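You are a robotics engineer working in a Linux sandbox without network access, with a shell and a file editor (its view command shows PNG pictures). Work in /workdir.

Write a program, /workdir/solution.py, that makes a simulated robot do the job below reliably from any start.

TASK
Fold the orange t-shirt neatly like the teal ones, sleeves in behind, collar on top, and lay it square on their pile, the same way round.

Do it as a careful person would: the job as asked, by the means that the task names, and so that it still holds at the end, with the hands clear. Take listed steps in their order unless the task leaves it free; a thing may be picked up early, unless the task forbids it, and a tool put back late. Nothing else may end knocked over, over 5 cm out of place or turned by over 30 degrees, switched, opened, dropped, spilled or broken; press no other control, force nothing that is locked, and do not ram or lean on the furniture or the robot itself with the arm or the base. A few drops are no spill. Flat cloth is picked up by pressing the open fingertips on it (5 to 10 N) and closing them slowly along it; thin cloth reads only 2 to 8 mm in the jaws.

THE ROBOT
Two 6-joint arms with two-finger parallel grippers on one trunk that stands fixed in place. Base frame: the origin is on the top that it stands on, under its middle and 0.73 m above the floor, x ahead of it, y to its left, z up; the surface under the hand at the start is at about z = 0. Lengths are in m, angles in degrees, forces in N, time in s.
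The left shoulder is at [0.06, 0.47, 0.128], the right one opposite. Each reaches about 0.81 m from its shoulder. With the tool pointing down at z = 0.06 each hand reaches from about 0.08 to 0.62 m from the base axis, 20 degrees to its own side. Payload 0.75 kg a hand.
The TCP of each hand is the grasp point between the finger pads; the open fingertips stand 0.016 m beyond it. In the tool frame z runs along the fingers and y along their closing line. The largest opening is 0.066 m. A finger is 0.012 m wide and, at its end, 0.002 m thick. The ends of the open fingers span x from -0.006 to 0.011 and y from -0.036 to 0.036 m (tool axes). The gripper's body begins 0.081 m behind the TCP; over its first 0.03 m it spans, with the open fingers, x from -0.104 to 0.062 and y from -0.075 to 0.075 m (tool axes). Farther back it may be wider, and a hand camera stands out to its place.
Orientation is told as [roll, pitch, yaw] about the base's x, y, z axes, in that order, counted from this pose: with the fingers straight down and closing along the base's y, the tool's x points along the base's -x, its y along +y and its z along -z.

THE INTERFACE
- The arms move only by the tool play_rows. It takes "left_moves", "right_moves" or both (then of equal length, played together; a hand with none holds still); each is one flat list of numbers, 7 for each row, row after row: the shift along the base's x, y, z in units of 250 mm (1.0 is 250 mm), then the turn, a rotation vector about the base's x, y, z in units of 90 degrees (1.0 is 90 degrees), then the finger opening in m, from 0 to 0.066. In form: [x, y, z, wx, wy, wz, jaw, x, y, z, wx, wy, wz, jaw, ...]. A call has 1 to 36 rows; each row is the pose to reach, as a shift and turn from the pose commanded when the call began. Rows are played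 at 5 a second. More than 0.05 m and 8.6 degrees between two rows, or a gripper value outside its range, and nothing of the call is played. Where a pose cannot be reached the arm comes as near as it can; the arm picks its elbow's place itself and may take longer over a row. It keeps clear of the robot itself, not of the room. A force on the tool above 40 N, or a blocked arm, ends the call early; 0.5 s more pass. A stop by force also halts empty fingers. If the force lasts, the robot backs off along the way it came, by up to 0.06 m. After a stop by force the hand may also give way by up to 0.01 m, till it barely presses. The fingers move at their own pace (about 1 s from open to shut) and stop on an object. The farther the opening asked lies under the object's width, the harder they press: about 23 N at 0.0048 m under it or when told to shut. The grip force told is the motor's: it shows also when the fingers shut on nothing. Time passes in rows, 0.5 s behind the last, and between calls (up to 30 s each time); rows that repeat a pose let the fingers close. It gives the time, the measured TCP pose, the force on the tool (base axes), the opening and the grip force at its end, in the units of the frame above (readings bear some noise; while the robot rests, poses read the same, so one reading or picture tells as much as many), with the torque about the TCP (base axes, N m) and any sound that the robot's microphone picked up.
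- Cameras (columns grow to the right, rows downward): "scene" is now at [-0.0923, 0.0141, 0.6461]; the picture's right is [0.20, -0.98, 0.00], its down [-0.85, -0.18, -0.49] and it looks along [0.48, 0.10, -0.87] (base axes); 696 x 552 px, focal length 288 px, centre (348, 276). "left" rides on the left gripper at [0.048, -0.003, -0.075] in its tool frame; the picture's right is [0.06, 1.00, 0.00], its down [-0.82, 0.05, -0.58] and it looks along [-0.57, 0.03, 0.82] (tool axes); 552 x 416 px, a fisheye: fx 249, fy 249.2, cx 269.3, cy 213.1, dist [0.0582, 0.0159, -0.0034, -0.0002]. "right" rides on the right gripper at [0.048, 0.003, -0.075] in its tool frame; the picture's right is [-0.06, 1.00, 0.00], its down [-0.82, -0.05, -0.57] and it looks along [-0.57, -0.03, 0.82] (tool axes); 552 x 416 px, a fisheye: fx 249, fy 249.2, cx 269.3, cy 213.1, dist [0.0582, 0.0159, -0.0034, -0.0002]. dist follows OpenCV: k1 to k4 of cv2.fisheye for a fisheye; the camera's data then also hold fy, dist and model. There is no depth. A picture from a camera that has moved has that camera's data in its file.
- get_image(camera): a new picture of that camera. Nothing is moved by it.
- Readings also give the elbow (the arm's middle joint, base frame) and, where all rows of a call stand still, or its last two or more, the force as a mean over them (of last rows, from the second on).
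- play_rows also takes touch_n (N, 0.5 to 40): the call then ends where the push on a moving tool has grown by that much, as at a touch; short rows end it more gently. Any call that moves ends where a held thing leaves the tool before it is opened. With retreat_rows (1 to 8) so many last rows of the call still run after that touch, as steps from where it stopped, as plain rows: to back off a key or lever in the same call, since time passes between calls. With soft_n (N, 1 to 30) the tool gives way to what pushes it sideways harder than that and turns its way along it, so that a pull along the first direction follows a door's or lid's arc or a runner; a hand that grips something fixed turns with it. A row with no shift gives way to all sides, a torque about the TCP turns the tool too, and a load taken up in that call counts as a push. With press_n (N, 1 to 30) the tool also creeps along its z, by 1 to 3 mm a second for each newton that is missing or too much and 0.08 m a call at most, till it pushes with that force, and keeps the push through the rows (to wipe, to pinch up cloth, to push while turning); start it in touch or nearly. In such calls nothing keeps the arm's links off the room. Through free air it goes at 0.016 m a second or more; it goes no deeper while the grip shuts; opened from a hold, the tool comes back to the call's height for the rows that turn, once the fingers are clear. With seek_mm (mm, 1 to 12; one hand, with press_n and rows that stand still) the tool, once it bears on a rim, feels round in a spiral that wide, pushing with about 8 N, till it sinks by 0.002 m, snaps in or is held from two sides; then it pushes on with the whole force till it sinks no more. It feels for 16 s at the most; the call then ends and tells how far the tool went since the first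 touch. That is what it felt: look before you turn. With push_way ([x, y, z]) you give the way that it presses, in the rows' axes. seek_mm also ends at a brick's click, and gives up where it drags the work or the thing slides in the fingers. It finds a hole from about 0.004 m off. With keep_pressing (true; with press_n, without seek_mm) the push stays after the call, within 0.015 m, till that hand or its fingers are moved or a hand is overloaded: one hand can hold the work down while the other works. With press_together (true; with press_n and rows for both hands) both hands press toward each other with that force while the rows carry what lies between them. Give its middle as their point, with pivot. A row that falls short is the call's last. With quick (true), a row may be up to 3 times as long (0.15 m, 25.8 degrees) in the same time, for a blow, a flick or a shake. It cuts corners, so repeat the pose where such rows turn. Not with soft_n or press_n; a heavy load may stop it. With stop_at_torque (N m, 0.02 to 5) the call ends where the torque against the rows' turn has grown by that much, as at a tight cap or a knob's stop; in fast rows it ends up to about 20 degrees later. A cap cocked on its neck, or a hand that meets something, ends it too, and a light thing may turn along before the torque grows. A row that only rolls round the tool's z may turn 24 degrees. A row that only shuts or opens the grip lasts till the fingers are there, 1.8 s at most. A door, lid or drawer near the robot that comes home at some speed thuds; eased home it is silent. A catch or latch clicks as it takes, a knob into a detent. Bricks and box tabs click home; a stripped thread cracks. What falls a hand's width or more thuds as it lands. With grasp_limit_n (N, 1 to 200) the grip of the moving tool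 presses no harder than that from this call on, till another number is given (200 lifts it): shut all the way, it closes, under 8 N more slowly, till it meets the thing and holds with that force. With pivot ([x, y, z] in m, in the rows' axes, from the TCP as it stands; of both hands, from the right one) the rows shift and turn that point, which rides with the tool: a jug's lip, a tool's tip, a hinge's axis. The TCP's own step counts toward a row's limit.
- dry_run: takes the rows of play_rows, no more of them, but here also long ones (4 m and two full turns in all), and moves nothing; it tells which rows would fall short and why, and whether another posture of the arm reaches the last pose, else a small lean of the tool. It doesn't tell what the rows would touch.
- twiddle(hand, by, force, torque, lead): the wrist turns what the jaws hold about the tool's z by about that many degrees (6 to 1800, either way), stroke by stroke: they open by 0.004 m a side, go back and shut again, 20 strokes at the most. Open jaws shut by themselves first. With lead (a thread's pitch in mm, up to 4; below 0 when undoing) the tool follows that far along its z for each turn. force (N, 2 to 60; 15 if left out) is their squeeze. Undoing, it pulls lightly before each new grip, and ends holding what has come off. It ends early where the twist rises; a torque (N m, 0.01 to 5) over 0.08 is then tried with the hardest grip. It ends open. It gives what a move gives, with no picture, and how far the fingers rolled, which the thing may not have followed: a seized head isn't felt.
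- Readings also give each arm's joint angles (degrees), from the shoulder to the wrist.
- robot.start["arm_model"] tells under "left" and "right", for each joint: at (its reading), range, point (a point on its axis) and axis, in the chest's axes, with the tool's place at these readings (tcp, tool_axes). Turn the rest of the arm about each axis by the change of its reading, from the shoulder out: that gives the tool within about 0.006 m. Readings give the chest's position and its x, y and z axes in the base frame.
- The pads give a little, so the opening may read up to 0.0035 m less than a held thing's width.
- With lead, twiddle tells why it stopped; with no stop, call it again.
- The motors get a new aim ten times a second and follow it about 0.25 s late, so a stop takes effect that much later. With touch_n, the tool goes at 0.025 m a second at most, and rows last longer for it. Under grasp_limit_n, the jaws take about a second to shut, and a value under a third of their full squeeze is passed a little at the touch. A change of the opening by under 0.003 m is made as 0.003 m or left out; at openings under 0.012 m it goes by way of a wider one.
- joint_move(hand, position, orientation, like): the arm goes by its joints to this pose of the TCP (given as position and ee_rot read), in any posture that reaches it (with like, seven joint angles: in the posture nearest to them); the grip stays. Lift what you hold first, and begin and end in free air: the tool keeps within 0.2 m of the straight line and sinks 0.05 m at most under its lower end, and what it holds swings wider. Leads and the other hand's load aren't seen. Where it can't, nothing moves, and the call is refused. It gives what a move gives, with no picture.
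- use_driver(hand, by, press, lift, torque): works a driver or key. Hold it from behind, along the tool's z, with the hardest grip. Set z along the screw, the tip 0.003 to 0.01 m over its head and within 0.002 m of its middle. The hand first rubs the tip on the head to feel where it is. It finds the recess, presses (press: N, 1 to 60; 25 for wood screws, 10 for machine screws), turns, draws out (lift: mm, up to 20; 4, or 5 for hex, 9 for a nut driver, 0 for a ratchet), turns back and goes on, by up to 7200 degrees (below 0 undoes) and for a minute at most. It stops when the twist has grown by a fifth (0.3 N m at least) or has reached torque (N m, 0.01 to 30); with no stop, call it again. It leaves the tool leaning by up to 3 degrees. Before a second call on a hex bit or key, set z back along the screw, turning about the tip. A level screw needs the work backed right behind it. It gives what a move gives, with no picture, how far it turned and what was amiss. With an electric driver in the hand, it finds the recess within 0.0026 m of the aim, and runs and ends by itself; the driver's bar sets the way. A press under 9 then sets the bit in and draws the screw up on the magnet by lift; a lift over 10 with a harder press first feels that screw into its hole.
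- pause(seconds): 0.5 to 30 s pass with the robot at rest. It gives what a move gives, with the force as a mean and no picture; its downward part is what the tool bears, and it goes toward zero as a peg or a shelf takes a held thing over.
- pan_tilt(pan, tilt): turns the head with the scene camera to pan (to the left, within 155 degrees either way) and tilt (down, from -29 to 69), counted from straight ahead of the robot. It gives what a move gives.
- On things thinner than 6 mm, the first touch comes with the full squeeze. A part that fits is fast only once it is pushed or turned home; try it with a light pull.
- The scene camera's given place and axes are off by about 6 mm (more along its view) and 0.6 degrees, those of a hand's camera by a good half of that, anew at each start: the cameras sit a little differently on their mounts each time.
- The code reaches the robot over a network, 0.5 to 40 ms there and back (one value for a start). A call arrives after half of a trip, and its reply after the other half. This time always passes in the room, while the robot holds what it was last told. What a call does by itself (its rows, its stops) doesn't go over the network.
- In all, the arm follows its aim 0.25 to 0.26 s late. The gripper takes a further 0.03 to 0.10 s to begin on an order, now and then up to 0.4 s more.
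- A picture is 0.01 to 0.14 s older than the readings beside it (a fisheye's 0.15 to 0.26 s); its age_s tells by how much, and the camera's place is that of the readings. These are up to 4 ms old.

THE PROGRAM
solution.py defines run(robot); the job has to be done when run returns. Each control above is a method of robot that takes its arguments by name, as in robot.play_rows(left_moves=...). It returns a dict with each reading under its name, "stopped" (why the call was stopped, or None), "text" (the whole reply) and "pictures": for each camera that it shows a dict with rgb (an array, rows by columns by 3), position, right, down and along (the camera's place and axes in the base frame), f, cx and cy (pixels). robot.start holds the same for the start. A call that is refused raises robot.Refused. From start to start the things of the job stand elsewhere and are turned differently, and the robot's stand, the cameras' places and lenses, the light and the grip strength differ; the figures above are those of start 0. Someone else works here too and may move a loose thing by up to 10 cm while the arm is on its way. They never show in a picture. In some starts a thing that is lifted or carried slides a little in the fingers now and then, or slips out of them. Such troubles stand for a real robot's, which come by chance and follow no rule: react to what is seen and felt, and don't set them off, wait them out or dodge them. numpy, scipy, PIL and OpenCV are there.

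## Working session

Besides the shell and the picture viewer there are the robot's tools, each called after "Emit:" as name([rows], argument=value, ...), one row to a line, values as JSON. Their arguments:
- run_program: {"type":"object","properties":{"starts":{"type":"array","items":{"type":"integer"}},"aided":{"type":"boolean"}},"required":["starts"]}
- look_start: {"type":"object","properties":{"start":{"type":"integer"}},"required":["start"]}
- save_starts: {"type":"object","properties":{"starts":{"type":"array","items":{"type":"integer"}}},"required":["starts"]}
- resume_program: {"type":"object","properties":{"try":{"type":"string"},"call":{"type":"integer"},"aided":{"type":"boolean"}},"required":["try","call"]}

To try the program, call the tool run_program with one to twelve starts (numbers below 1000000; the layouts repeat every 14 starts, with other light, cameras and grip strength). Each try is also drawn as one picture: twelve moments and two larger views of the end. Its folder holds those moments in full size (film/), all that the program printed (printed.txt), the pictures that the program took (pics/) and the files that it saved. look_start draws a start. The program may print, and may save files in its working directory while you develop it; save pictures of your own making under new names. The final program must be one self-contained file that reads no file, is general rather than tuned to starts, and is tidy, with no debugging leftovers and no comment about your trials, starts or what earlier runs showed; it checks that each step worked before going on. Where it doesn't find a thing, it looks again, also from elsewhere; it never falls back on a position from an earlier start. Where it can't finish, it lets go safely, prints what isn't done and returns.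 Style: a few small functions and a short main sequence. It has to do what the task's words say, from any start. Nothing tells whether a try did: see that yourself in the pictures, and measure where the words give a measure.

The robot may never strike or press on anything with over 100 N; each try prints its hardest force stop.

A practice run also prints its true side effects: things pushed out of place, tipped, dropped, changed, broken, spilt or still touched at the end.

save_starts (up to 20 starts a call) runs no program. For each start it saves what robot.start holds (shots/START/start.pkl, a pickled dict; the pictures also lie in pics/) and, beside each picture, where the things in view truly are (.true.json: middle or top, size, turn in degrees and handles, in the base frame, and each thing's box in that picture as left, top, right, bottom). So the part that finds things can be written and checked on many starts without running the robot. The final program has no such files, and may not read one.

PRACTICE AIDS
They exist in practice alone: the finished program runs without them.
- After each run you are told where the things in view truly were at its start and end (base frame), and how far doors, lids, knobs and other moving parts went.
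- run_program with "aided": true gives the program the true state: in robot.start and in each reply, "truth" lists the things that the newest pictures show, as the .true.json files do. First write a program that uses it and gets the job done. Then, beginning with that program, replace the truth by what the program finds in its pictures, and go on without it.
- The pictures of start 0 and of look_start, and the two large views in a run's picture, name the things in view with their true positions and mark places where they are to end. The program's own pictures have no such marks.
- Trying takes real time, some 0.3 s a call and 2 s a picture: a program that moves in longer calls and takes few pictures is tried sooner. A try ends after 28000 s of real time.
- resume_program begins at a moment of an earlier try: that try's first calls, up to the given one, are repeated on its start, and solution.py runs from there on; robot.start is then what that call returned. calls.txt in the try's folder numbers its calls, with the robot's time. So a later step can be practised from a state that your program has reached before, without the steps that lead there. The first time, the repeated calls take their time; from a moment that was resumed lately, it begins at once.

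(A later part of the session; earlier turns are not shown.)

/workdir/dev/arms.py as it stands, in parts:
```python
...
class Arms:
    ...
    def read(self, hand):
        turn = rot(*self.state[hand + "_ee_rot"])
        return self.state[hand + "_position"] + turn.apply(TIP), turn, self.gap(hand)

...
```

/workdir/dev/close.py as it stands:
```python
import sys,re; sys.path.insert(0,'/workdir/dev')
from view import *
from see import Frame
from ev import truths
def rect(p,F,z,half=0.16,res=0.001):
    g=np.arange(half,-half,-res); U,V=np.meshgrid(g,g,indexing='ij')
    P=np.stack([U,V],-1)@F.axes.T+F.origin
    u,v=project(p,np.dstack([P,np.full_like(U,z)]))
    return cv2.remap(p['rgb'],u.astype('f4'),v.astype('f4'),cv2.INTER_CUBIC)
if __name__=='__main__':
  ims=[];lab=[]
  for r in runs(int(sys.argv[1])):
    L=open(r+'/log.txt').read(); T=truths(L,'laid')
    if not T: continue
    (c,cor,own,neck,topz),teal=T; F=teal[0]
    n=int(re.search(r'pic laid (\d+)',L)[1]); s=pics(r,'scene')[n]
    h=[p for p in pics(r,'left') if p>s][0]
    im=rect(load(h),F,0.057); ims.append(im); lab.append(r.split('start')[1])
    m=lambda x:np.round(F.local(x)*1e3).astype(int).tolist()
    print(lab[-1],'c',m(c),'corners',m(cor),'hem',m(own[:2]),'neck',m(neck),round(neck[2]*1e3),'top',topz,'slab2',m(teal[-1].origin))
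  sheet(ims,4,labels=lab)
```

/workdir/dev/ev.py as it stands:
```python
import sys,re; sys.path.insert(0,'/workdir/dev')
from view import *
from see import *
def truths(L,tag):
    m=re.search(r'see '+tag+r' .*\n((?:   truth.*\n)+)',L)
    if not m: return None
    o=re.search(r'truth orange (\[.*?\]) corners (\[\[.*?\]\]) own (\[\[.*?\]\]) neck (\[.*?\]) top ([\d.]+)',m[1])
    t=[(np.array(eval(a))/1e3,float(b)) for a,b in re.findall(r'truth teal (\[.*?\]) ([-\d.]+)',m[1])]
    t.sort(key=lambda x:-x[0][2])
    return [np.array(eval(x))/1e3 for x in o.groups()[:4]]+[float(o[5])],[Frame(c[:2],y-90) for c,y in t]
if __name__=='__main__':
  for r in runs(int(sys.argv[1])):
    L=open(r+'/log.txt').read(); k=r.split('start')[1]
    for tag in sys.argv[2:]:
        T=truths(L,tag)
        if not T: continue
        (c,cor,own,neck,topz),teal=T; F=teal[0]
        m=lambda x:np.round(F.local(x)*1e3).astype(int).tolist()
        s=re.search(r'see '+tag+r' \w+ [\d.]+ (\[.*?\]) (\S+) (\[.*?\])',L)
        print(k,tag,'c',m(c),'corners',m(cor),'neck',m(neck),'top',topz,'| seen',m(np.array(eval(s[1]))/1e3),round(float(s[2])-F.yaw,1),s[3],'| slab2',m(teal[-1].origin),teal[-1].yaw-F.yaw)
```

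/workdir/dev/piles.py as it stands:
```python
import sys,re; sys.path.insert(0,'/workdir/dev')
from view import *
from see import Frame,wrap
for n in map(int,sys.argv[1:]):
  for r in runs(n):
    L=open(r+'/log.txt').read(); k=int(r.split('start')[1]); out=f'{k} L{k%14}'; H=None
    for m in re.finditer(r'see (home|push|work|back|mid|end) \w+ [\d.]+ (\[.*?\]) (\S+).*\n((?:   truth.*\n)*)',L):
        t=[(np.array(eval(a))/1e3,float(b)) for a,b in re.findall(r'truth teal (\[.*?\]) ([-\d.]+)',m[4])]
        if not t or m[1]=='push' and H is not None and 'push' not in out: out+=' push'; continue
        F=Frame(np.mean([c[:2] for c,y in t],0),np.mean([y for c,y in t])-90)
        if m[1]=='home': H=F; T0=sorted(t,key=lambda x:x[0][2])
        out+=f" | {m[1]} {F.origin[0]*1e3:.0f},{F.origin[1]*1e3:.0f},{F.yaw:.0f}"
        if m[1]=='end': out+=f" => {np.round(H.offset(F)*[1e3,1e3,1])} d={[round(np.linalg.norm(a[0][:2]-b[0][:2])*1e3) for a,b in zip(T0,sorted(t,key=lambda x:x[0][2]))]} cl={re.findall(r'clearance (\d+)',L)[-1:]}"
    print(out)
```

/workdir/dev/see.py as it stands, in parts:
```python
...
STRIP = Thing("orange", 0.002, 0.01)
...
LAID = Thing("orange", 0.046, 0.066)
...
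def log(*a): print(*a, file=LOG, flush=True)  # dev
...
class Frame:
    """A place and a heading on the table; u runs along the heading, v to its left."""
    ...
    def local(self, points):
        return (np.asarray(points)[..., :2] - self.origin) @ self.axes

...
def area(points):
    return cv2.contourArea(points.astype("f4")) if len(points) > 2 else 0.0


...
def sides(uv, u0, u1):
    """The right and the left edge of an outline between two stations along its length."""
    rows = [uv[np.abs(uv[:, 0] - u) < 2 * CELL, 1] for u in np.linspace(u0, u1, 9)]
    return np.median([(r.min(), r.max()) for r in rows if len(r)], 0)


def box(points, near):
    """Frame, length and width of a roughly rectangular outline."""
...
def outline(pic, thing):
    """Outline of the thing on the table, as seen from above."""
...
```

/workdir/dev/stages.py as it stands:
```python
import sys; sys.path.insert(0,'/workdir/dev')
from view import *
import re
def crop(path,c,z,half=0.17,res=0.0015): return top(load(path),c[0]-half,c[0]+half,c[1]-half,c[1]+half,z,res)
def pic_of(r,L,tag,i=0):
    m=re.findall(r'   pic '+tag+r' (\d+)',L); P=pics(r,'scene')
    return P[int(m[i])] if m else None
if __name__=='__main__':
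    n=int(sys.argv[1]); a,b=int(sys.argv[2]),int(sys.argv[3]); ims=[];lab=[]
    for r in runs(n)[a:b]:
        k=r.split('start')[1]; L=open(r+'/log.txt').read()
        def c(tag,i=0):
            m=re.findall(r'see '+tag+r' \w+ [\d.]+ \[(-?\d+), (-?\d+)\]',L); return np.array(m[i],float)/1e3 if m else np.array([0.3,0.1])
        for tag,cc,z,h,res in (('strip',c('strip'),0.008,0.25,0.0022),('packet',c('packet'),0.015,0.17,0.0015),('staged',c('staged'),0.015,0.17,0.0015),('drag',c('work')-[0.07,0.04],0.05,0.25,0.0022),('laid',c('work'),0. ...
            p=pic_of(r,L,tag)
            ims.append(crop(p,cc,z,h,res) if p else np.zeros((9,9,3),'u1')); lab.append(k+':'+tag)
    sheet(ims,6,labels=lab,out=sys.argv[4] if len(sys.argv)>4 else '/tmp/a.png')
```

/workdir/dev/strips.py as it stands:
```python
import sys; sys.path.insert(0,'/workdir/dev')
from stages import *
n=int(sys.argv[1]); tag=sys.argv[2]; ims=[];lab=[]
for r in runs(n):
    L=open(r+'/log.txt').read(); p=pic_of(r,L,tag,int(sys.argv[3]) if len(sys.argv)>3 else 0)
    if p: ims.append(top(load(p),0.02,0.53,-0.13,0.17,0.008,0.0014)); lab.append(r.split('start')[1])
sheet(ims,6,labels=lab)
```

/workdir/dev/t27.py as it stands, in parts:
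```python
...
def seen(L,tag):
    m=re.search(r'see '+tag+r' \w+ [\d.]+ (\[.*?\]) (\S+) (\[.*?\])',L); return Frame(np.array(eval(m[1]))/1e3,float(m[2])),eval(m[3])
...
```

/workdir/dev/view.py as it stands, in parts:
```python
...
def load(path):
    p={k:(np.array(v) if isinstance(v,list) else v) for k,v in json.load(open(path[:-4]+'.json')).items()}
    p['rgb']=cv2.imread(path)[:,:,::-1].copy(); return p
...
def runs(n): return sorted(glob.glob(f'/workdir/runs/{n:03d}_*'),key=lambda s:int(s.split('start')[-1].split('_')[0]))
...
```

Emit:
run_program(starts=[103,104,106,107,109,110,111,112,113,114,115,116], aided=true)

```text
start 103: the program ran to its end; ended at 145 s after 93 calls; force stops 0; side effects: none; picture: runs/023_start103/film.png
truly, at the start (base frame, m): orange t-shirt middle [0.291, 0.0, 0.002], its own corners (two of the hem, then the upper outer ends) [[0.054, 0.159, 0.002], [0.065, -0.174, 0.002], [0.415, -0.248, 0.003], [0.397, 0.256, 0.003]], the middle of its top edge [0.494, 0.007, 0.002], 100% lying open; folded teal t-shirt middle [0.33, 0.392, 0.031], turned 101.0 degrees; folded teal t-shirt middle [0.331, 0.382, 0.01], turned 99.0 degrees
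truly, at the end (base frame, m): orange t-shirt middle [0.349, 0.396, 0.053], its own corners (two of the hem, then the upper outer ends) [[0.256, 0.366, 0.05], [0.256, 0.399, 0.053], [0.309, 0.362, 0.054], [0.293, 0.448, 0.051]], the middle of its top edge [0.241, 0.382, 0.048], 27% lying open; folded teal t-shirt middle [0.335, 0.398, 0.031], turned 96.0 degrees; folded teal t-shirt middle [0.336, 0.391, 0.01], turned 98.0 degrees
The shirt lies folded on the pile

start 104: the program ran to its end; ended at 153 s after 94 calls; force stops 0; side effects: none; picture: runs/023_start104/film.png
truly, at the start (base frame, m): orange t-shirt middle [0.291, 0.0, 0.002], its own corners (two of the hem, then the upper outer ends) [[0.054, 0.159, 0.002], [0.065, -0.174, 0.002], [0.415, -0.248, 0.003], [0.397, 0.256, 0.003]], the middle of its top edge [0.494, 0.007, 0.002], 100% lying open; folded teal t-shirt middle [0.298, 0.426, 0.031], turned 104.0 degrees; folded teal t-shirt middle [0.299, 0.417, 0.01], turned 101.0 degrees
truly, at the end (base frame, m): orange t-shirt middle [0.323, 0.428, 0.054], its own corners (two of the hem, then the upper outer ends) [[0.239, 0.39, 0.051], [0.225, 0.436, 0.053], [0.293, 0.438, 0.057], [0.304, 0.427, 0.058]], the middle of its top edge [0.213, 0.402, 0.043], 28% lying open; folded teal t-shirt middle [0.31, 0.425, 0.031], turned 101.0 degrees; folded teal t-shirt middle [0.309, 0.418, 0.01], turned 103.0 degrees
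The shirt lies folded on the pile

start 106: the program ran to its end; ended at 161 s after 102 calls; force stops 0; side effects: none; picture: runs/023_start106/film.png
truly, at the start (base frame, m): orange t-shirt middle [0.291, 0.0, 0.002], its own corners (two of the hem, then the upper outer ends) [[0.054, 0.159, 0.002], [0.065, -0.174, 0.002], [0.415, -0.248, 0.003], [0.397, 0.256, 0.003]], the middle of its top edge [0.494, 0.007, 0.002], 100% lying open; folded teal t-shirt middle [0.354, 0.435, 0.031], turned 86.0 degrees; folded teal t-shirt middle [0.355, 0.435, 0.01], turned 84.0 degrees
truly, at the end (base frame, m): orange t-shirt middle [0.381, 0.431, 0.053], its own corners (two of the hem, then the upper outer ends) [[0.283, 0.41, 0.051], [0.3, 0.487, 0.049], [0.334, 0.375, 0.055], [0.348, 0.48, 0.05]], the middle of its top edge [0.264, 0.44, 0.043], 29% lying open; folded teal t-shirt middle [0.365, 0.44, 0.031], turned 80.0 degrees; folded teal t-shirt middle [0.365, 0.444, 0.01], turned 82.0 degrees
The shirt lies folded on the pile

start 107: the program ran to its end; ended at 139 s after 92 calls; force stops 0; side effects: none; picture: runs/023_start107/film.png
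truly, at the start (base frame, m): orange t-shirt middle [0.291, 0.0, 0.002], its own corners (two of the hem, then the upper outer ends) [[0.054, 0.159, 0.002], [0.065, -0.174, 0.002], [0.415, -0.248, 0.003], [0.397, 0.256, 0.003]], the middle of its top edge [0.494, 0.007, 0.002], 100% lying open; folded teal t-shirt middle [0.312, 0.388, 0.031], turned 84.0 degrees; folded teal t-shirt middle [0.314, 0.391, 0.01], turned 81.0 degrees
truly, at the end (base frame, m): orange t-shirt middle [0.328, 0.375, 0.054], its own corners (two of the hem, then the upper outer ends) [[0.23, 0.388, 0.05], [0.241, 0.426, 0.051], [0.302, 0.355, 0.056], [0.292, 0.446, 0.058]], the middle of its top edge [0.221, 0.383, 0.053], 25% lying open; folded teal t-shirt middle [0.316, 0.38, 0.031], turned 80.0 degrees; folded teal t-shirt middle [0.318, 0.388, 0.01], turned 79.0 degrees
The shirt lies folded on the pile

start 109: the program ran to its end; ended at 155 s after 99 calls; force stops 0; side effects: none; picture: runs/023_start109/film.png
truly, at the start (base frame, m): orange t-shirt middle [0.291, 0.0, 0.002], its own corners (two of the hem, then the upper outer ends) [[0.054, 0.159, 0.002], [0.065, -0.174, 0.002], [0.415, -0.248, 0.003], [0.397, 0.256, 0.003]], the middle of its top edge [0.494, 0.007, 0.002], 100% lying open; folded teal t-shirt middle [0.365, 0.432, 0.031], turned 73.0 degrees; folded teal t-shirt middle [0.366, 0.427, 0.01], turned 70.0 degrees
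truly, at the end (base frame, m): orange t-shirt middle [0.389, 0.401, 0.053], its own corners (two of the hem, then the upper outer ends) [[0.276, 0.398, 0.048], [0.327, 0.478, 0.051], [0.328, 0.402, 0.051], [0.384, 0.415, 0.061]], the middle of its top edge [0.289, 0.452, 0.044], 29% lying open; folded teal t-shirt middle [0.38, 0.411, 0.031], turned 61.0 degrees; folded teal t-shirt middle [0.381, 0.404, 0.01], turned 65.0 degrees
The shirt lies folded on the pile

start 110: the program ran to its end; ended at 154 s after 102 calls; force stops 0; side effects: none; picture: runs/023_start110/film.png
truly, at the start (base frame, m): orange t-shirt middle [0.291, 0.0, 0.002], its own corners (two of the hem, then the upper outer ends) [[0.054, 0.159, 0.002], [0.065, -0.174, 0.002], [0.415, -0.248, 0.003], [0.397, 0.256, 0.003]], the middle of its top edge [0.494, 0.007, 0.002], 100% lying open; folded teal t-shirt middle [0.311, 0.4, 0.031], turned 72.0 degrees; folded teal t-shirt middle [0.313, 0.395, 0.01], turned 70.0 degrees
truly, at the end (base frame, m): orange t-shirt middle [0.331, 0.364, 0.053], its own corners (two of the hem, then the upper outer ends) [[0.229, 0.357, 0.052], [0.25, 0.419, 0.052], [0.309, 0.356, 0.055], [0.287, 0.346, 0.06]], the middle of its top edge [0.231, 0.424, 0.043], 28% lying open; folded teal t-shirt middle [0.32, 0.377, 0.031], turned 69.0 degrees; folded teal t-shirt middle [0.321, 0.372, 0.01], turned 69.0 degrees
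The shirt lies folded on the pile

start 111: the program ran to its end; ended at 141 s after 92 calls; force stops 0; side effects: none; picture: runs/023_start111/film.png
truly, at the start (base frame, m): orange t-shirt middle [0.291, 0.0, 0.002], its own corners (two of the hem, then the upper outer ends) [[0.054, 0.159, 0.002], [0.065, -0.174, 0.002], [0.415, -0.248, 0.003], [0.397, 0.256, 0.003]], the middle of its top edge [0.494, 0.007, 0.002], 100% lying open; folded teal t-shirt middle [0.356, 0.444, 0.031], turned 73.0 degrees; folded teal t-shirt middle [0.358, 0.44, 0.01], turned 70.0 degrees
truly, at the end (base frame, m): orange t-shirt middle [0.385, 0.42, 0.052], its own corners (two of the hem, then the upper outer ends) [[0.271, 0.433, 0.051], [0.311, 0.502, 0.052], [0.33, 0.408, 0.054], [0.354, 0.469, 0.05]], the middle of its top edge [0.291, 0.466, 0.05], 28% lying open; folded teal t-shirt middle [0.375, 0.429, 0.031], turned 65.0 degrees; folded teal t-shirt middle [0.377, 0.423, 0.01], turned 65.0 degrees
The shirt lies folded on the pile

start 112: the program ran to its end; ended at 144 s after 92 calls; force stops 0; side effects: none; picture: runs/023_start112/film.png
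truly, at the start (base frame, m): orange t-shirt middle [0.291, 0.0, 0.002], its own corners (two of the hem, then the upper outer ends) [[0.054, 0.159, 0.002], [0.065, -0.174, 0.002], [0.415, -0.248, 0.003], [0.397, 0.256, 0.003]], the middle of its top edge [0.494, 0.007, 0.002], 100% lying open; folded teal t-shirt middle [0.311, 0.426, 0.031], turned 71.0 degrees; folded teal t-shirt middle [0.313, 0.42, 0.01], turned 69.0 degrees
truly, at the end (base frame, m): orange t-shirt middle [0.326, 0.405, 0.053], its own corners (two of the hem, then the upper outer ends) [[0.227, 0.423, 0.052], [0.264, 0.5, 0.052], [0.31, 0.359, 0.054], [0.302, 0.481, 0.06]], the middle of its top edge [0.223, 0.437, 0.05], 26% lying open; folded teal t-shirt middle [0.316, 0.415, 0.031], turned 70.0 degrees; folded teal t-shirt middle [0.316, 0.414, 0.01], turned 69.0 degrees
The shirt lies folded on the pile

start 113: the program ran to its end; ended at 159 s after 103 calls; force stops 0; side effects: none; picture: runs/023_start113/film.png
truly, at the start (base frame, m): orange t-shirt middle [0.291, 0.0, 0.002], its own corners (two of the hem, then the upper outer ends) [[0.054, 0.159, 0.002], [0.065, -0.174, 0.002], [0.415, -0.248, 0.003], [0.397, 0.256, 0.003]], the middle of its top edge [0.494, 0.007, 0.002], 100% lying open; folded teal t-shirt middle [0.305, 0.4, 0.031], turned 111.0 degrees; folded teal t-shirt middle [0.307, 0.396, 0.01], turned 108.0 degrees
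truly, at the end (base frame, m): orange t-shirt middle [0.352, 0.407, 0.053], its own corners (two of the hem, then the upper outer ends) [[0.264, 0.364, 0.051], [0.263, 0.429, 0.051], [0.306, 0.391, 0.051], [0.304, 0.444, 0.052]], the middle of its top edge [0.238, 0.383, 0.043], 28% lying open; folded teal t-shirt middle [0.333, 0.409, 0.031], turned 99.0 degrees; folded teal t-shirt middle [0.334, 0.401, 0.01], turned 101.0 degrees
The shirt lies folded on the pile

start 114: the program ran to its end; ended at 152 s after 100 calls; force stops 0; side effects: none; picture: runs/023_start114/film.png
truly, at the start (base frame, m): orange t-shirt middle [0.291, 0.0, 0.002], its own corners (two of the hem, then the upper outer ends) [[0.054, 0.159, 0.002], [0.065, -0.174, 0.002], [0.415, -0.248, 0.003], [0.397, 0.256, 0.003]], the middle of its top edge [0.494, 0.007, 0.002], 100% lying open; folded teal t-shirt middle [0.283, 0.381, 0.031], turned 84.0 degrees; folded teal t-shirt middle [0.285, 0.383, 0.01], turned 81.0 degrees
truly, at the end (base frame, m): orange t-shirt middle [0.31, 0.371, 0.053], its own corners (two of the hem, then the upper outer ends) [[0.206, 0.354, 0.049], [0.242, 0.422, 0.05], [0.248, 0.356, 0.054], [0.262, 0.438, 0.057]], the middle of its top edge [0.198, 0.377, 0.044], 29% lying open; folded teal t-shirt middle [0.298, 0.377, 0.031], turned 81.0 degrees; folded teal t-shirt middle [0.295, 0.38, 0.01], turned 83.0 degrees
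The shirt lies folded on the pile

start 115: the program ran to its end; ended at 137 s after 91 calls; force stops 0; side effects: none; picture: runs/023_start115/film.png
truly, at the start (base frame, m): orange t-shirt middle [0.291, 0.0, 0.002], its own corners (two of the hem, then the upper outer ends) [[0.054, 0.159, 0.002], [0.065, -0.174, 0.002], [0.415, -0.248, 0.003], [0.397, 0.256, 0.003]], the middle of its top edge [0.494, 0.007, 0.002], 100% lying open; folded teal t-shirt middle [0.388, 0.432, 0.031], turned 97.0 degrees; folded teal t-shirt middle [0.388, 0.424, 0.01], turned 94.0 degrees
truly, at the end (base frame, m): orange t-shirt middle [0.401, 0.415, 0.053], its own corners (two of the hem, then the upper outer ends) [[0.316, 0.389, 0.052], [0.303, 0.452, 0.05], [0.36, 0.36, 0.055], [0.347, 0.463, 0.051]], the middle of its top edge [0.286, 0.399, 0.043], 28% lying open; folded teal t-shirt middle [0.384, 0.419, 0.031], turned 93.0 degrees; folded teal t-shirt middle [0.384, 0.414, 0.01], turned 94.0 degrees
The shirt lies folded on the pile

start 116: the program ran to its end; ended at 143 s after 96 calls; force stops 0; side effects: none; picture: runs/023_start116/film.png
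truly, at the start (base frame, m): orange t-shirt middle [0.291, -0.1, 0.002], its own corners (two of the hem, then the upper outer ends) [[0.054, 0.059, 0.002], [0.065, -0.274, 0.002], [0.415, -0.348, 0.003], [0.397, 0.156, 0.003]], the middle of its top edge [0.494, -0.093, 0.002], 100% lying open; folded teal t-shirt middle [0.268, 0.3, 0.031], turned 113.0 degrees; folded teal t-shirt middle [0.271, 0.298, 0.01], turned 110.0 degrees
truly, at the end (base frame, m): orange t-shirt middle [0.282, 0.292, 0.052], its own corners (two of the hem, then the upper outer ends) [[0.206, 0.216, 0.051], [0.172, 0.286, 0.051], [0.257, 0.243, 0.054], [0.209, 0.321, 0.052]], the middle of its top edge [0.179, 0.257, 0.048], 29% lying open; folded teal t-shirt middle [0.273, 0.292, 0.031], turned 109.0 degrees; folded teal t-shirt middle [0.277, 0.292, 0.01], turned 110.0 degrees; clothes peg middle [0.39, 0.56, 0.005], turned 110.0 degrees; clothes peg middle [0.31, 0.58, 0.005], turned 55.0 degrees; clothes peg middle [0.22, 0.56, 0.005], turned 165.0 degrees
The shirt lies folded on the pile
```

```bash
cd /workdir && python3 dev/piles.py 23 | sed 's/| work.*| end/end/'; python3 dev/close.py 23; grep -H "TROUBLE\|FAILED\|!!" runs/023_*/log.txt | cut -c1-200; python3 dev/t27.py 23 | tail -4
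```

```text
103 L5 | home 330,387,10 push end 336,394,7 => [ 6.  7. -3.] d=[10, 8] cl=['0']
104 L6 | home 298,422,12 push end 310,422,12 => [11. -2. -0.] d=[10, 12] cl=['13']
106 L8 | home 354,435,-5 push end 365,442,-9 => [10.  8. -4.] d=[13, 12] cl=['0']
107 L9 | home 313,390,-8 push end 317,384,-10 => [ 5. -5. -3.] d=[5, 9] cl=['0']
109 L11 | home 366,430,-18 push end 380,408,-27 => [ 21. -16.  -8.] d=[27, 26] cl=['0']
110 L12 | home 312,398,-19 push end 320,374,-21 => [ 16. -19.  -2.] d=[24, 25] cl=['0']
111 L13 | home 357,442,-18 push end 376,426,-25 => [23. -9. -6.] d=[25, 24] cl=['0']
112 L0 | home 312,423,-20 push end 316,414,-20 => [ 7. -7. -0.] d=[7, 12] cl=['0']
113 L1 | home 306,398,20 push end 334,405,10 => [ 28.  -3. -10.] d=[27, 29] cl=['0']
114 L2 | home 284,382,-8 push end 296,378,-8 => [13. -2. -0.] d=[10, 16] cl=['9']
115 L3 | home 388,428,6 push end 384,416,4 => [ -5. -11.  -2.] d=[11, 14] cl=['0']
116 L4 | home 270,299,22 push end 275,292,20 => [ 3. -9. -2.] d=[8, 9] cl=['0']
103 c [13, -6] corners [[112, 76], [-80, 101], [-78, -107], [106, -91]] hem [[-83, -27], [-78, 7]] neck [-95, -9] 50 top 0.074 slab2 [5, 8]
104 c [13, -4] corners [[106, 90], [-94, 90], [-90, -98], [112, -79]] hem [[-77, -26], [-82, 23]] neck [-100, -8] 43 top 0.075 slab2 [3, 9]
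106 c [17, -8] corners [[105, 85], [-99, 69], [-80, -108], [119, -91]] hem [[-74, -45], [-73, 35]] neck [-99, -18] 44 top 0.072 slab2 [6, 9]
107 c [14, -3] corners [[106, 82], [-84, 85], [-88, -94], [114, -80]] hem [[-86, -7], [-81, 33]] neck [-94, -12] 53 top 0.075 slab2 [5, 10]
109 c [12, -6] corners [[106, 85], [-89, 99], [-69, -119], [104, -95]] hem [[-84, -65], [-79, 31]] neck [-99, -11] 44 top 0.075 slab2 [5, 11]
110 c [13, -9] corners [[117, 70], [-94, 90], [-71, -109], [105, -90]] hem [[-79, -53], [-81, 15]] neck [-100, 10] 44 top 0.077 slab2 [4, 8]
111 c [13, -5] corners [[113, 81], [-84, 98], [-91, -98], [103, -98]] hem [[-95, -44], [-88, 38]] neck [-91, -6] 50 top 0.072 slab2 [4, 9]
112 c [13, -6] corners [[108, 74], [-82, 91], [-85, -102], [109, -82]] hem [[-86, -25], [-78, 60]] neck [-96, -14] 50 top 0.076 slab2 [1, 10]
113 c [18, -9] corners [[112, 80], [-80, 82], [-77, -113], [116, -97]] hem [[-75, -37], [-67, 28]] neck [-98, -16] 43 top 0.078 slab2 [5, 9]
114 c [12, -8] corners [[114, 78], [-76, 97], [-94, -108], [108, -95]] hem [[-88, -40], [-62, 33]] neck [-99, -19] 44 top 0.074 slab2 [2, 8]
115 c [16, -7] corners [[116, 69], [-87, 85], [-81, -113], [118, -82]] hem [[-71, -28], [-78, 36]] neck [-97, -17] 43 top 0.071 slab2 [6, 9]
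116 c [9, -5] corners [[103, 85], [-86, 94], [-76, -117], [113, -83]] hem [[-86, -52], [-97, 25]] neck [-99, -6] 49 top 0.071 slab2 [9, 7]
runs/023_start112/log.txt:  astray 0 354 ALIGN FAILED
            Wseen slab2  stg_u stg_v stgyaw stgtrue held  laid  true  seenG  end   cu    cv   ecu   ecv  len wid
mean          0.8  -0.1 -303.0   2.9  -0.1   1.2  -1.1  -1.0   1.2  -0.2   0.2  13.5  -6.2  13.9  -4.3 228.8 186.4
std           0.5   0.5   9.7  12.7   3.7   2.2   3.6   1.7   2.1   1.8   2.2   2.4   1.9   2.5   2.0   8.5   7.6
[-2.35491233 -0.0329512  -0.17593474 -0.40023309  3.67692305] 1.784589853791937
```

View /tmp/a.png

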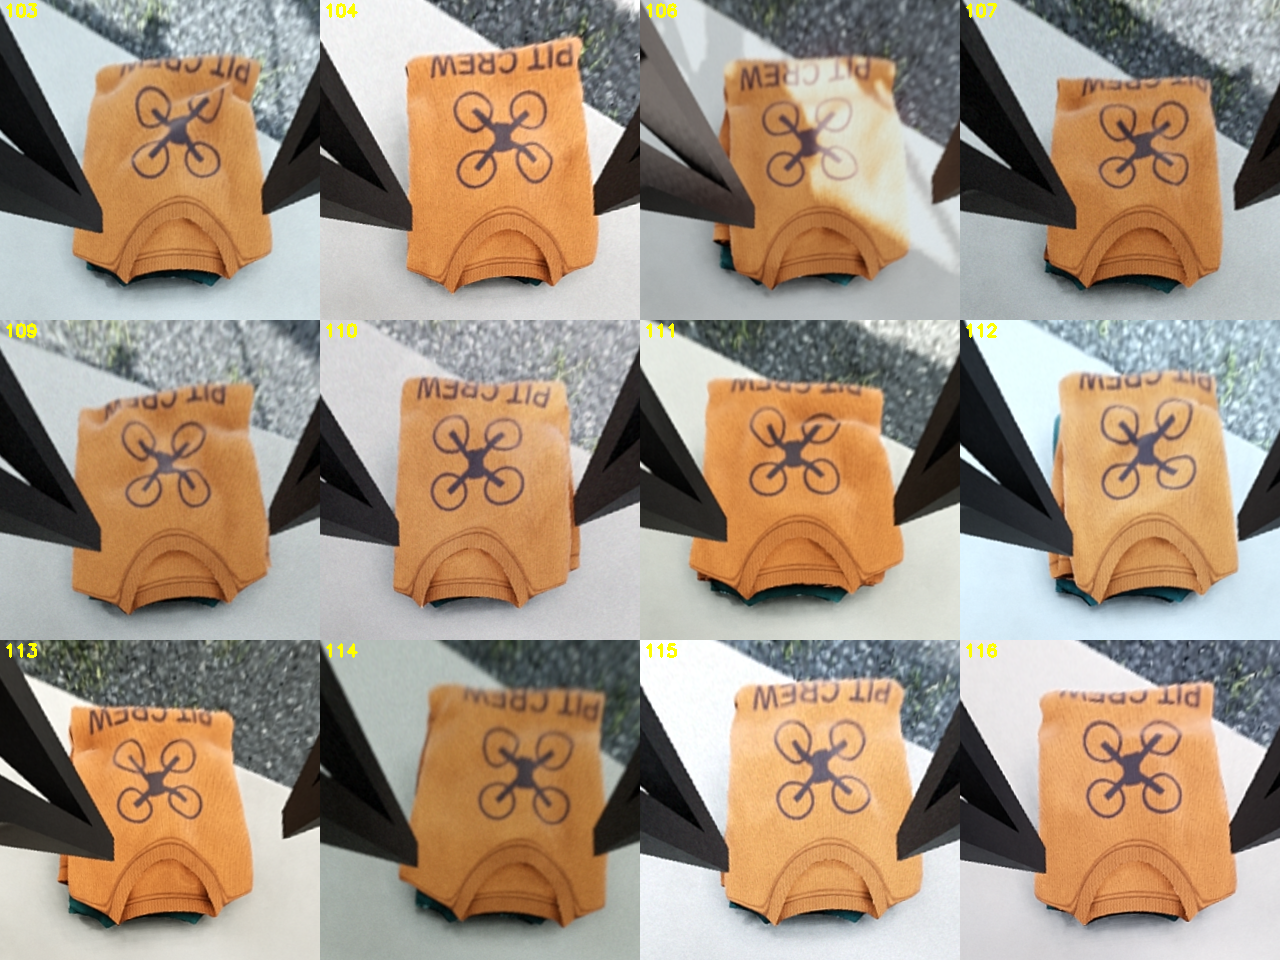

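```bash
cd /workdir && cat > dev/prof.py <<'EOF'
import sys,re; sys.path.insert(0,'/workdir/dev')
from stages import *
from see import *
from ev import truths
from t27 import seen
np.set_printoptions(precision=0,suppress=True,linewidth=200)
for n in map(int,sys.argv[1:]):
  A=[];B=[];C=[]
  for r in runs(n):
    L=open(r+'/log.txt').read()
    if 'see laid' not in L: continue
    pts=outline(load(pic_of(r,L,'strip')),STRIP); F,l,w=box(pts,0); uv=F.local(pts)
    tips=[uv[(s*uv[:,1]>0.01)][np.argmax(uv[(s*uv[:,1]>0.01),0]),1] for s in (1,-1)]; c=np.mean(tips)
    A.append([(sides(uv,l/2-d-0.003,l/2-d+0.003)-c)*1e3 for d in (0.035,0.06,0.1,0.15,0.21,0.28,0.34,0.40)])
    W,_=seen(L,'work'); pts=outline(load(pic_of(r,L,'laid')),LAID); F,l,w=box(pts,W.yaw); uv=F.local(pts)
    B.append([np.diff(sides(uv,-l/2+d-0.003,-l/2+d+0.003))[0]*1e3 for d in (0.035,0.06,0.1,0.15,0.19)]+[np.ptp(uv[:,1])*1e3,np.ptp(uv[:,0])*1e3,area(pts)/np.prod(cv2.minAreaRect(pts.astype('f4'))[1])*100])
    T=truths(L,'strip')
    if T: q=Frame(*[box(outline(load(pic_of(r,L,'strip')),STRIP),0)[0].__dict__[k] for k in ('origin','yaw')]).local(T[0][1]); C.append(np.ptp(q[q[:,0]>0,1])*1e3)
  A=np.array(A); B=np.array(B); print(n,'strip right',A[:,:,0].mean(0),A[:,:,0].std(0)); print('   left',A[:,:,1].mean(0),A[:,:,1].std(0)); print('   width',np.diff(A)[...,0].mean(0),'true shoulder',np.array(C)); print('   laid',B.mean(0),B.std(0)); print('   max',B[:,5],'len',B[:,6],'fill',B[:,7])
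EOF
python3 dev/prof.py 18 20 23; grep -h "collar tip" runs/020*/log.txt | awk '{printf "%s ", $3}'; echo; grep -h "collar tip" runs/023*/log.txt | awk '{printf "%s ", $3}'; python3 dev/strips.py 23 strip
```

```text
18 strip right [-88. -89. -90. -89. -90. -91. -91. -92.] [10.  8.  6.  6.  7.  7.  7.  8.]
   left [78. 78. 77. 76. 77. 78. 80. 82.] [8. 8. 8. 8. 8. 8. 8. 7.]
   width [167. 166. 168. 165. 167. 169. 170. 174.] true shoulder [155. 151. 172. 158. 178. 155. 158. 149. 153. 179. 158.]
   laid [187. 189. 184. 176. 170. 192. 232.  86.] [6. 8. 7. 7. 6. 7. 4. 2.]
   max [197. 186. 195. 191. 190. 191. 197. 194. 185. 208. 180.] len [232. 234. 231. 229. 237. 239. 232. 226. 236. 231. 229.] fill [86. 85. 87. 87. 88. 88. 85. 87. 82. 82. 88.]
20 strip right [-88. -87. -89. -89. -89. -89. -89. -90.] [9. 8. 6. 5. 5. 5. 6. 5.]
   left [78. 78. 77. 76. 76. 77. 78. 80.] [5. 6. 6. 6. 6. 6. 6. 5.]
   width [167. 165. 166. 165. 165. 166. 167. 170.] true shoulder [159. 151. 157. 157. 159. 177. 157. 127. 162. 167. 188. 163.]
   laid [185. 184. 179. 173. 167. 187. 229.  87.] [7. 7. 7. 6. 3. 7. 6. 2.]
   max [182. 192. 178. 178. 190. 196. 180. 201. 183. 187. 193. 188.] len [227. 229. 233. 225. 231. 229. 227. 216. 233. 239. 236. 225.] fill [88. 85. 88. 89. 87. 84. 87. 88. 84. 88. 86. 86.]
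23 strip right [-93. -91. -93. -92. -94. -94. -94. -95.] [10.  9.  7.  7.  7.  7.  8.  8.]
   left [80. 79. 79. 78. 78. 80. 81. 83.] [7. 7. 7. 7. 7. 7. 7. 8.]
   width [173. 170. 171. 170. 172. 173. 175. 178.] true shoulder [182. 137. 167. 165. 170. 155. 171. 144. 164. 174. 162. 166.]
   laid [192. 197. 188. 179. 173. 200. 232.  84.] [10.  8.  9.  8.  8.  8.  9.  2.]
   max [202. 194. 203. 184. 203. 188. 214. 195. 207. 205. 203. 202.] len [225. 248. 245. 225. 235. 223. 223. 225. 241. 234. 237. 226.] fill [82. 86. 80. 88. 85. 87. 85. 82. 86. 85. 83. 82.]
5 -9 9 -1 7 -5 10 13 11 -8 6 -8 5 8 9 -6 6 -11 -3 2 8 -2 -19 -5 
9 0 8 -7 -11 -8 3 -9 0 -8 5 1 -2 1 7 -12 -21 -7 6 -16 8 -13 8 -7 
```

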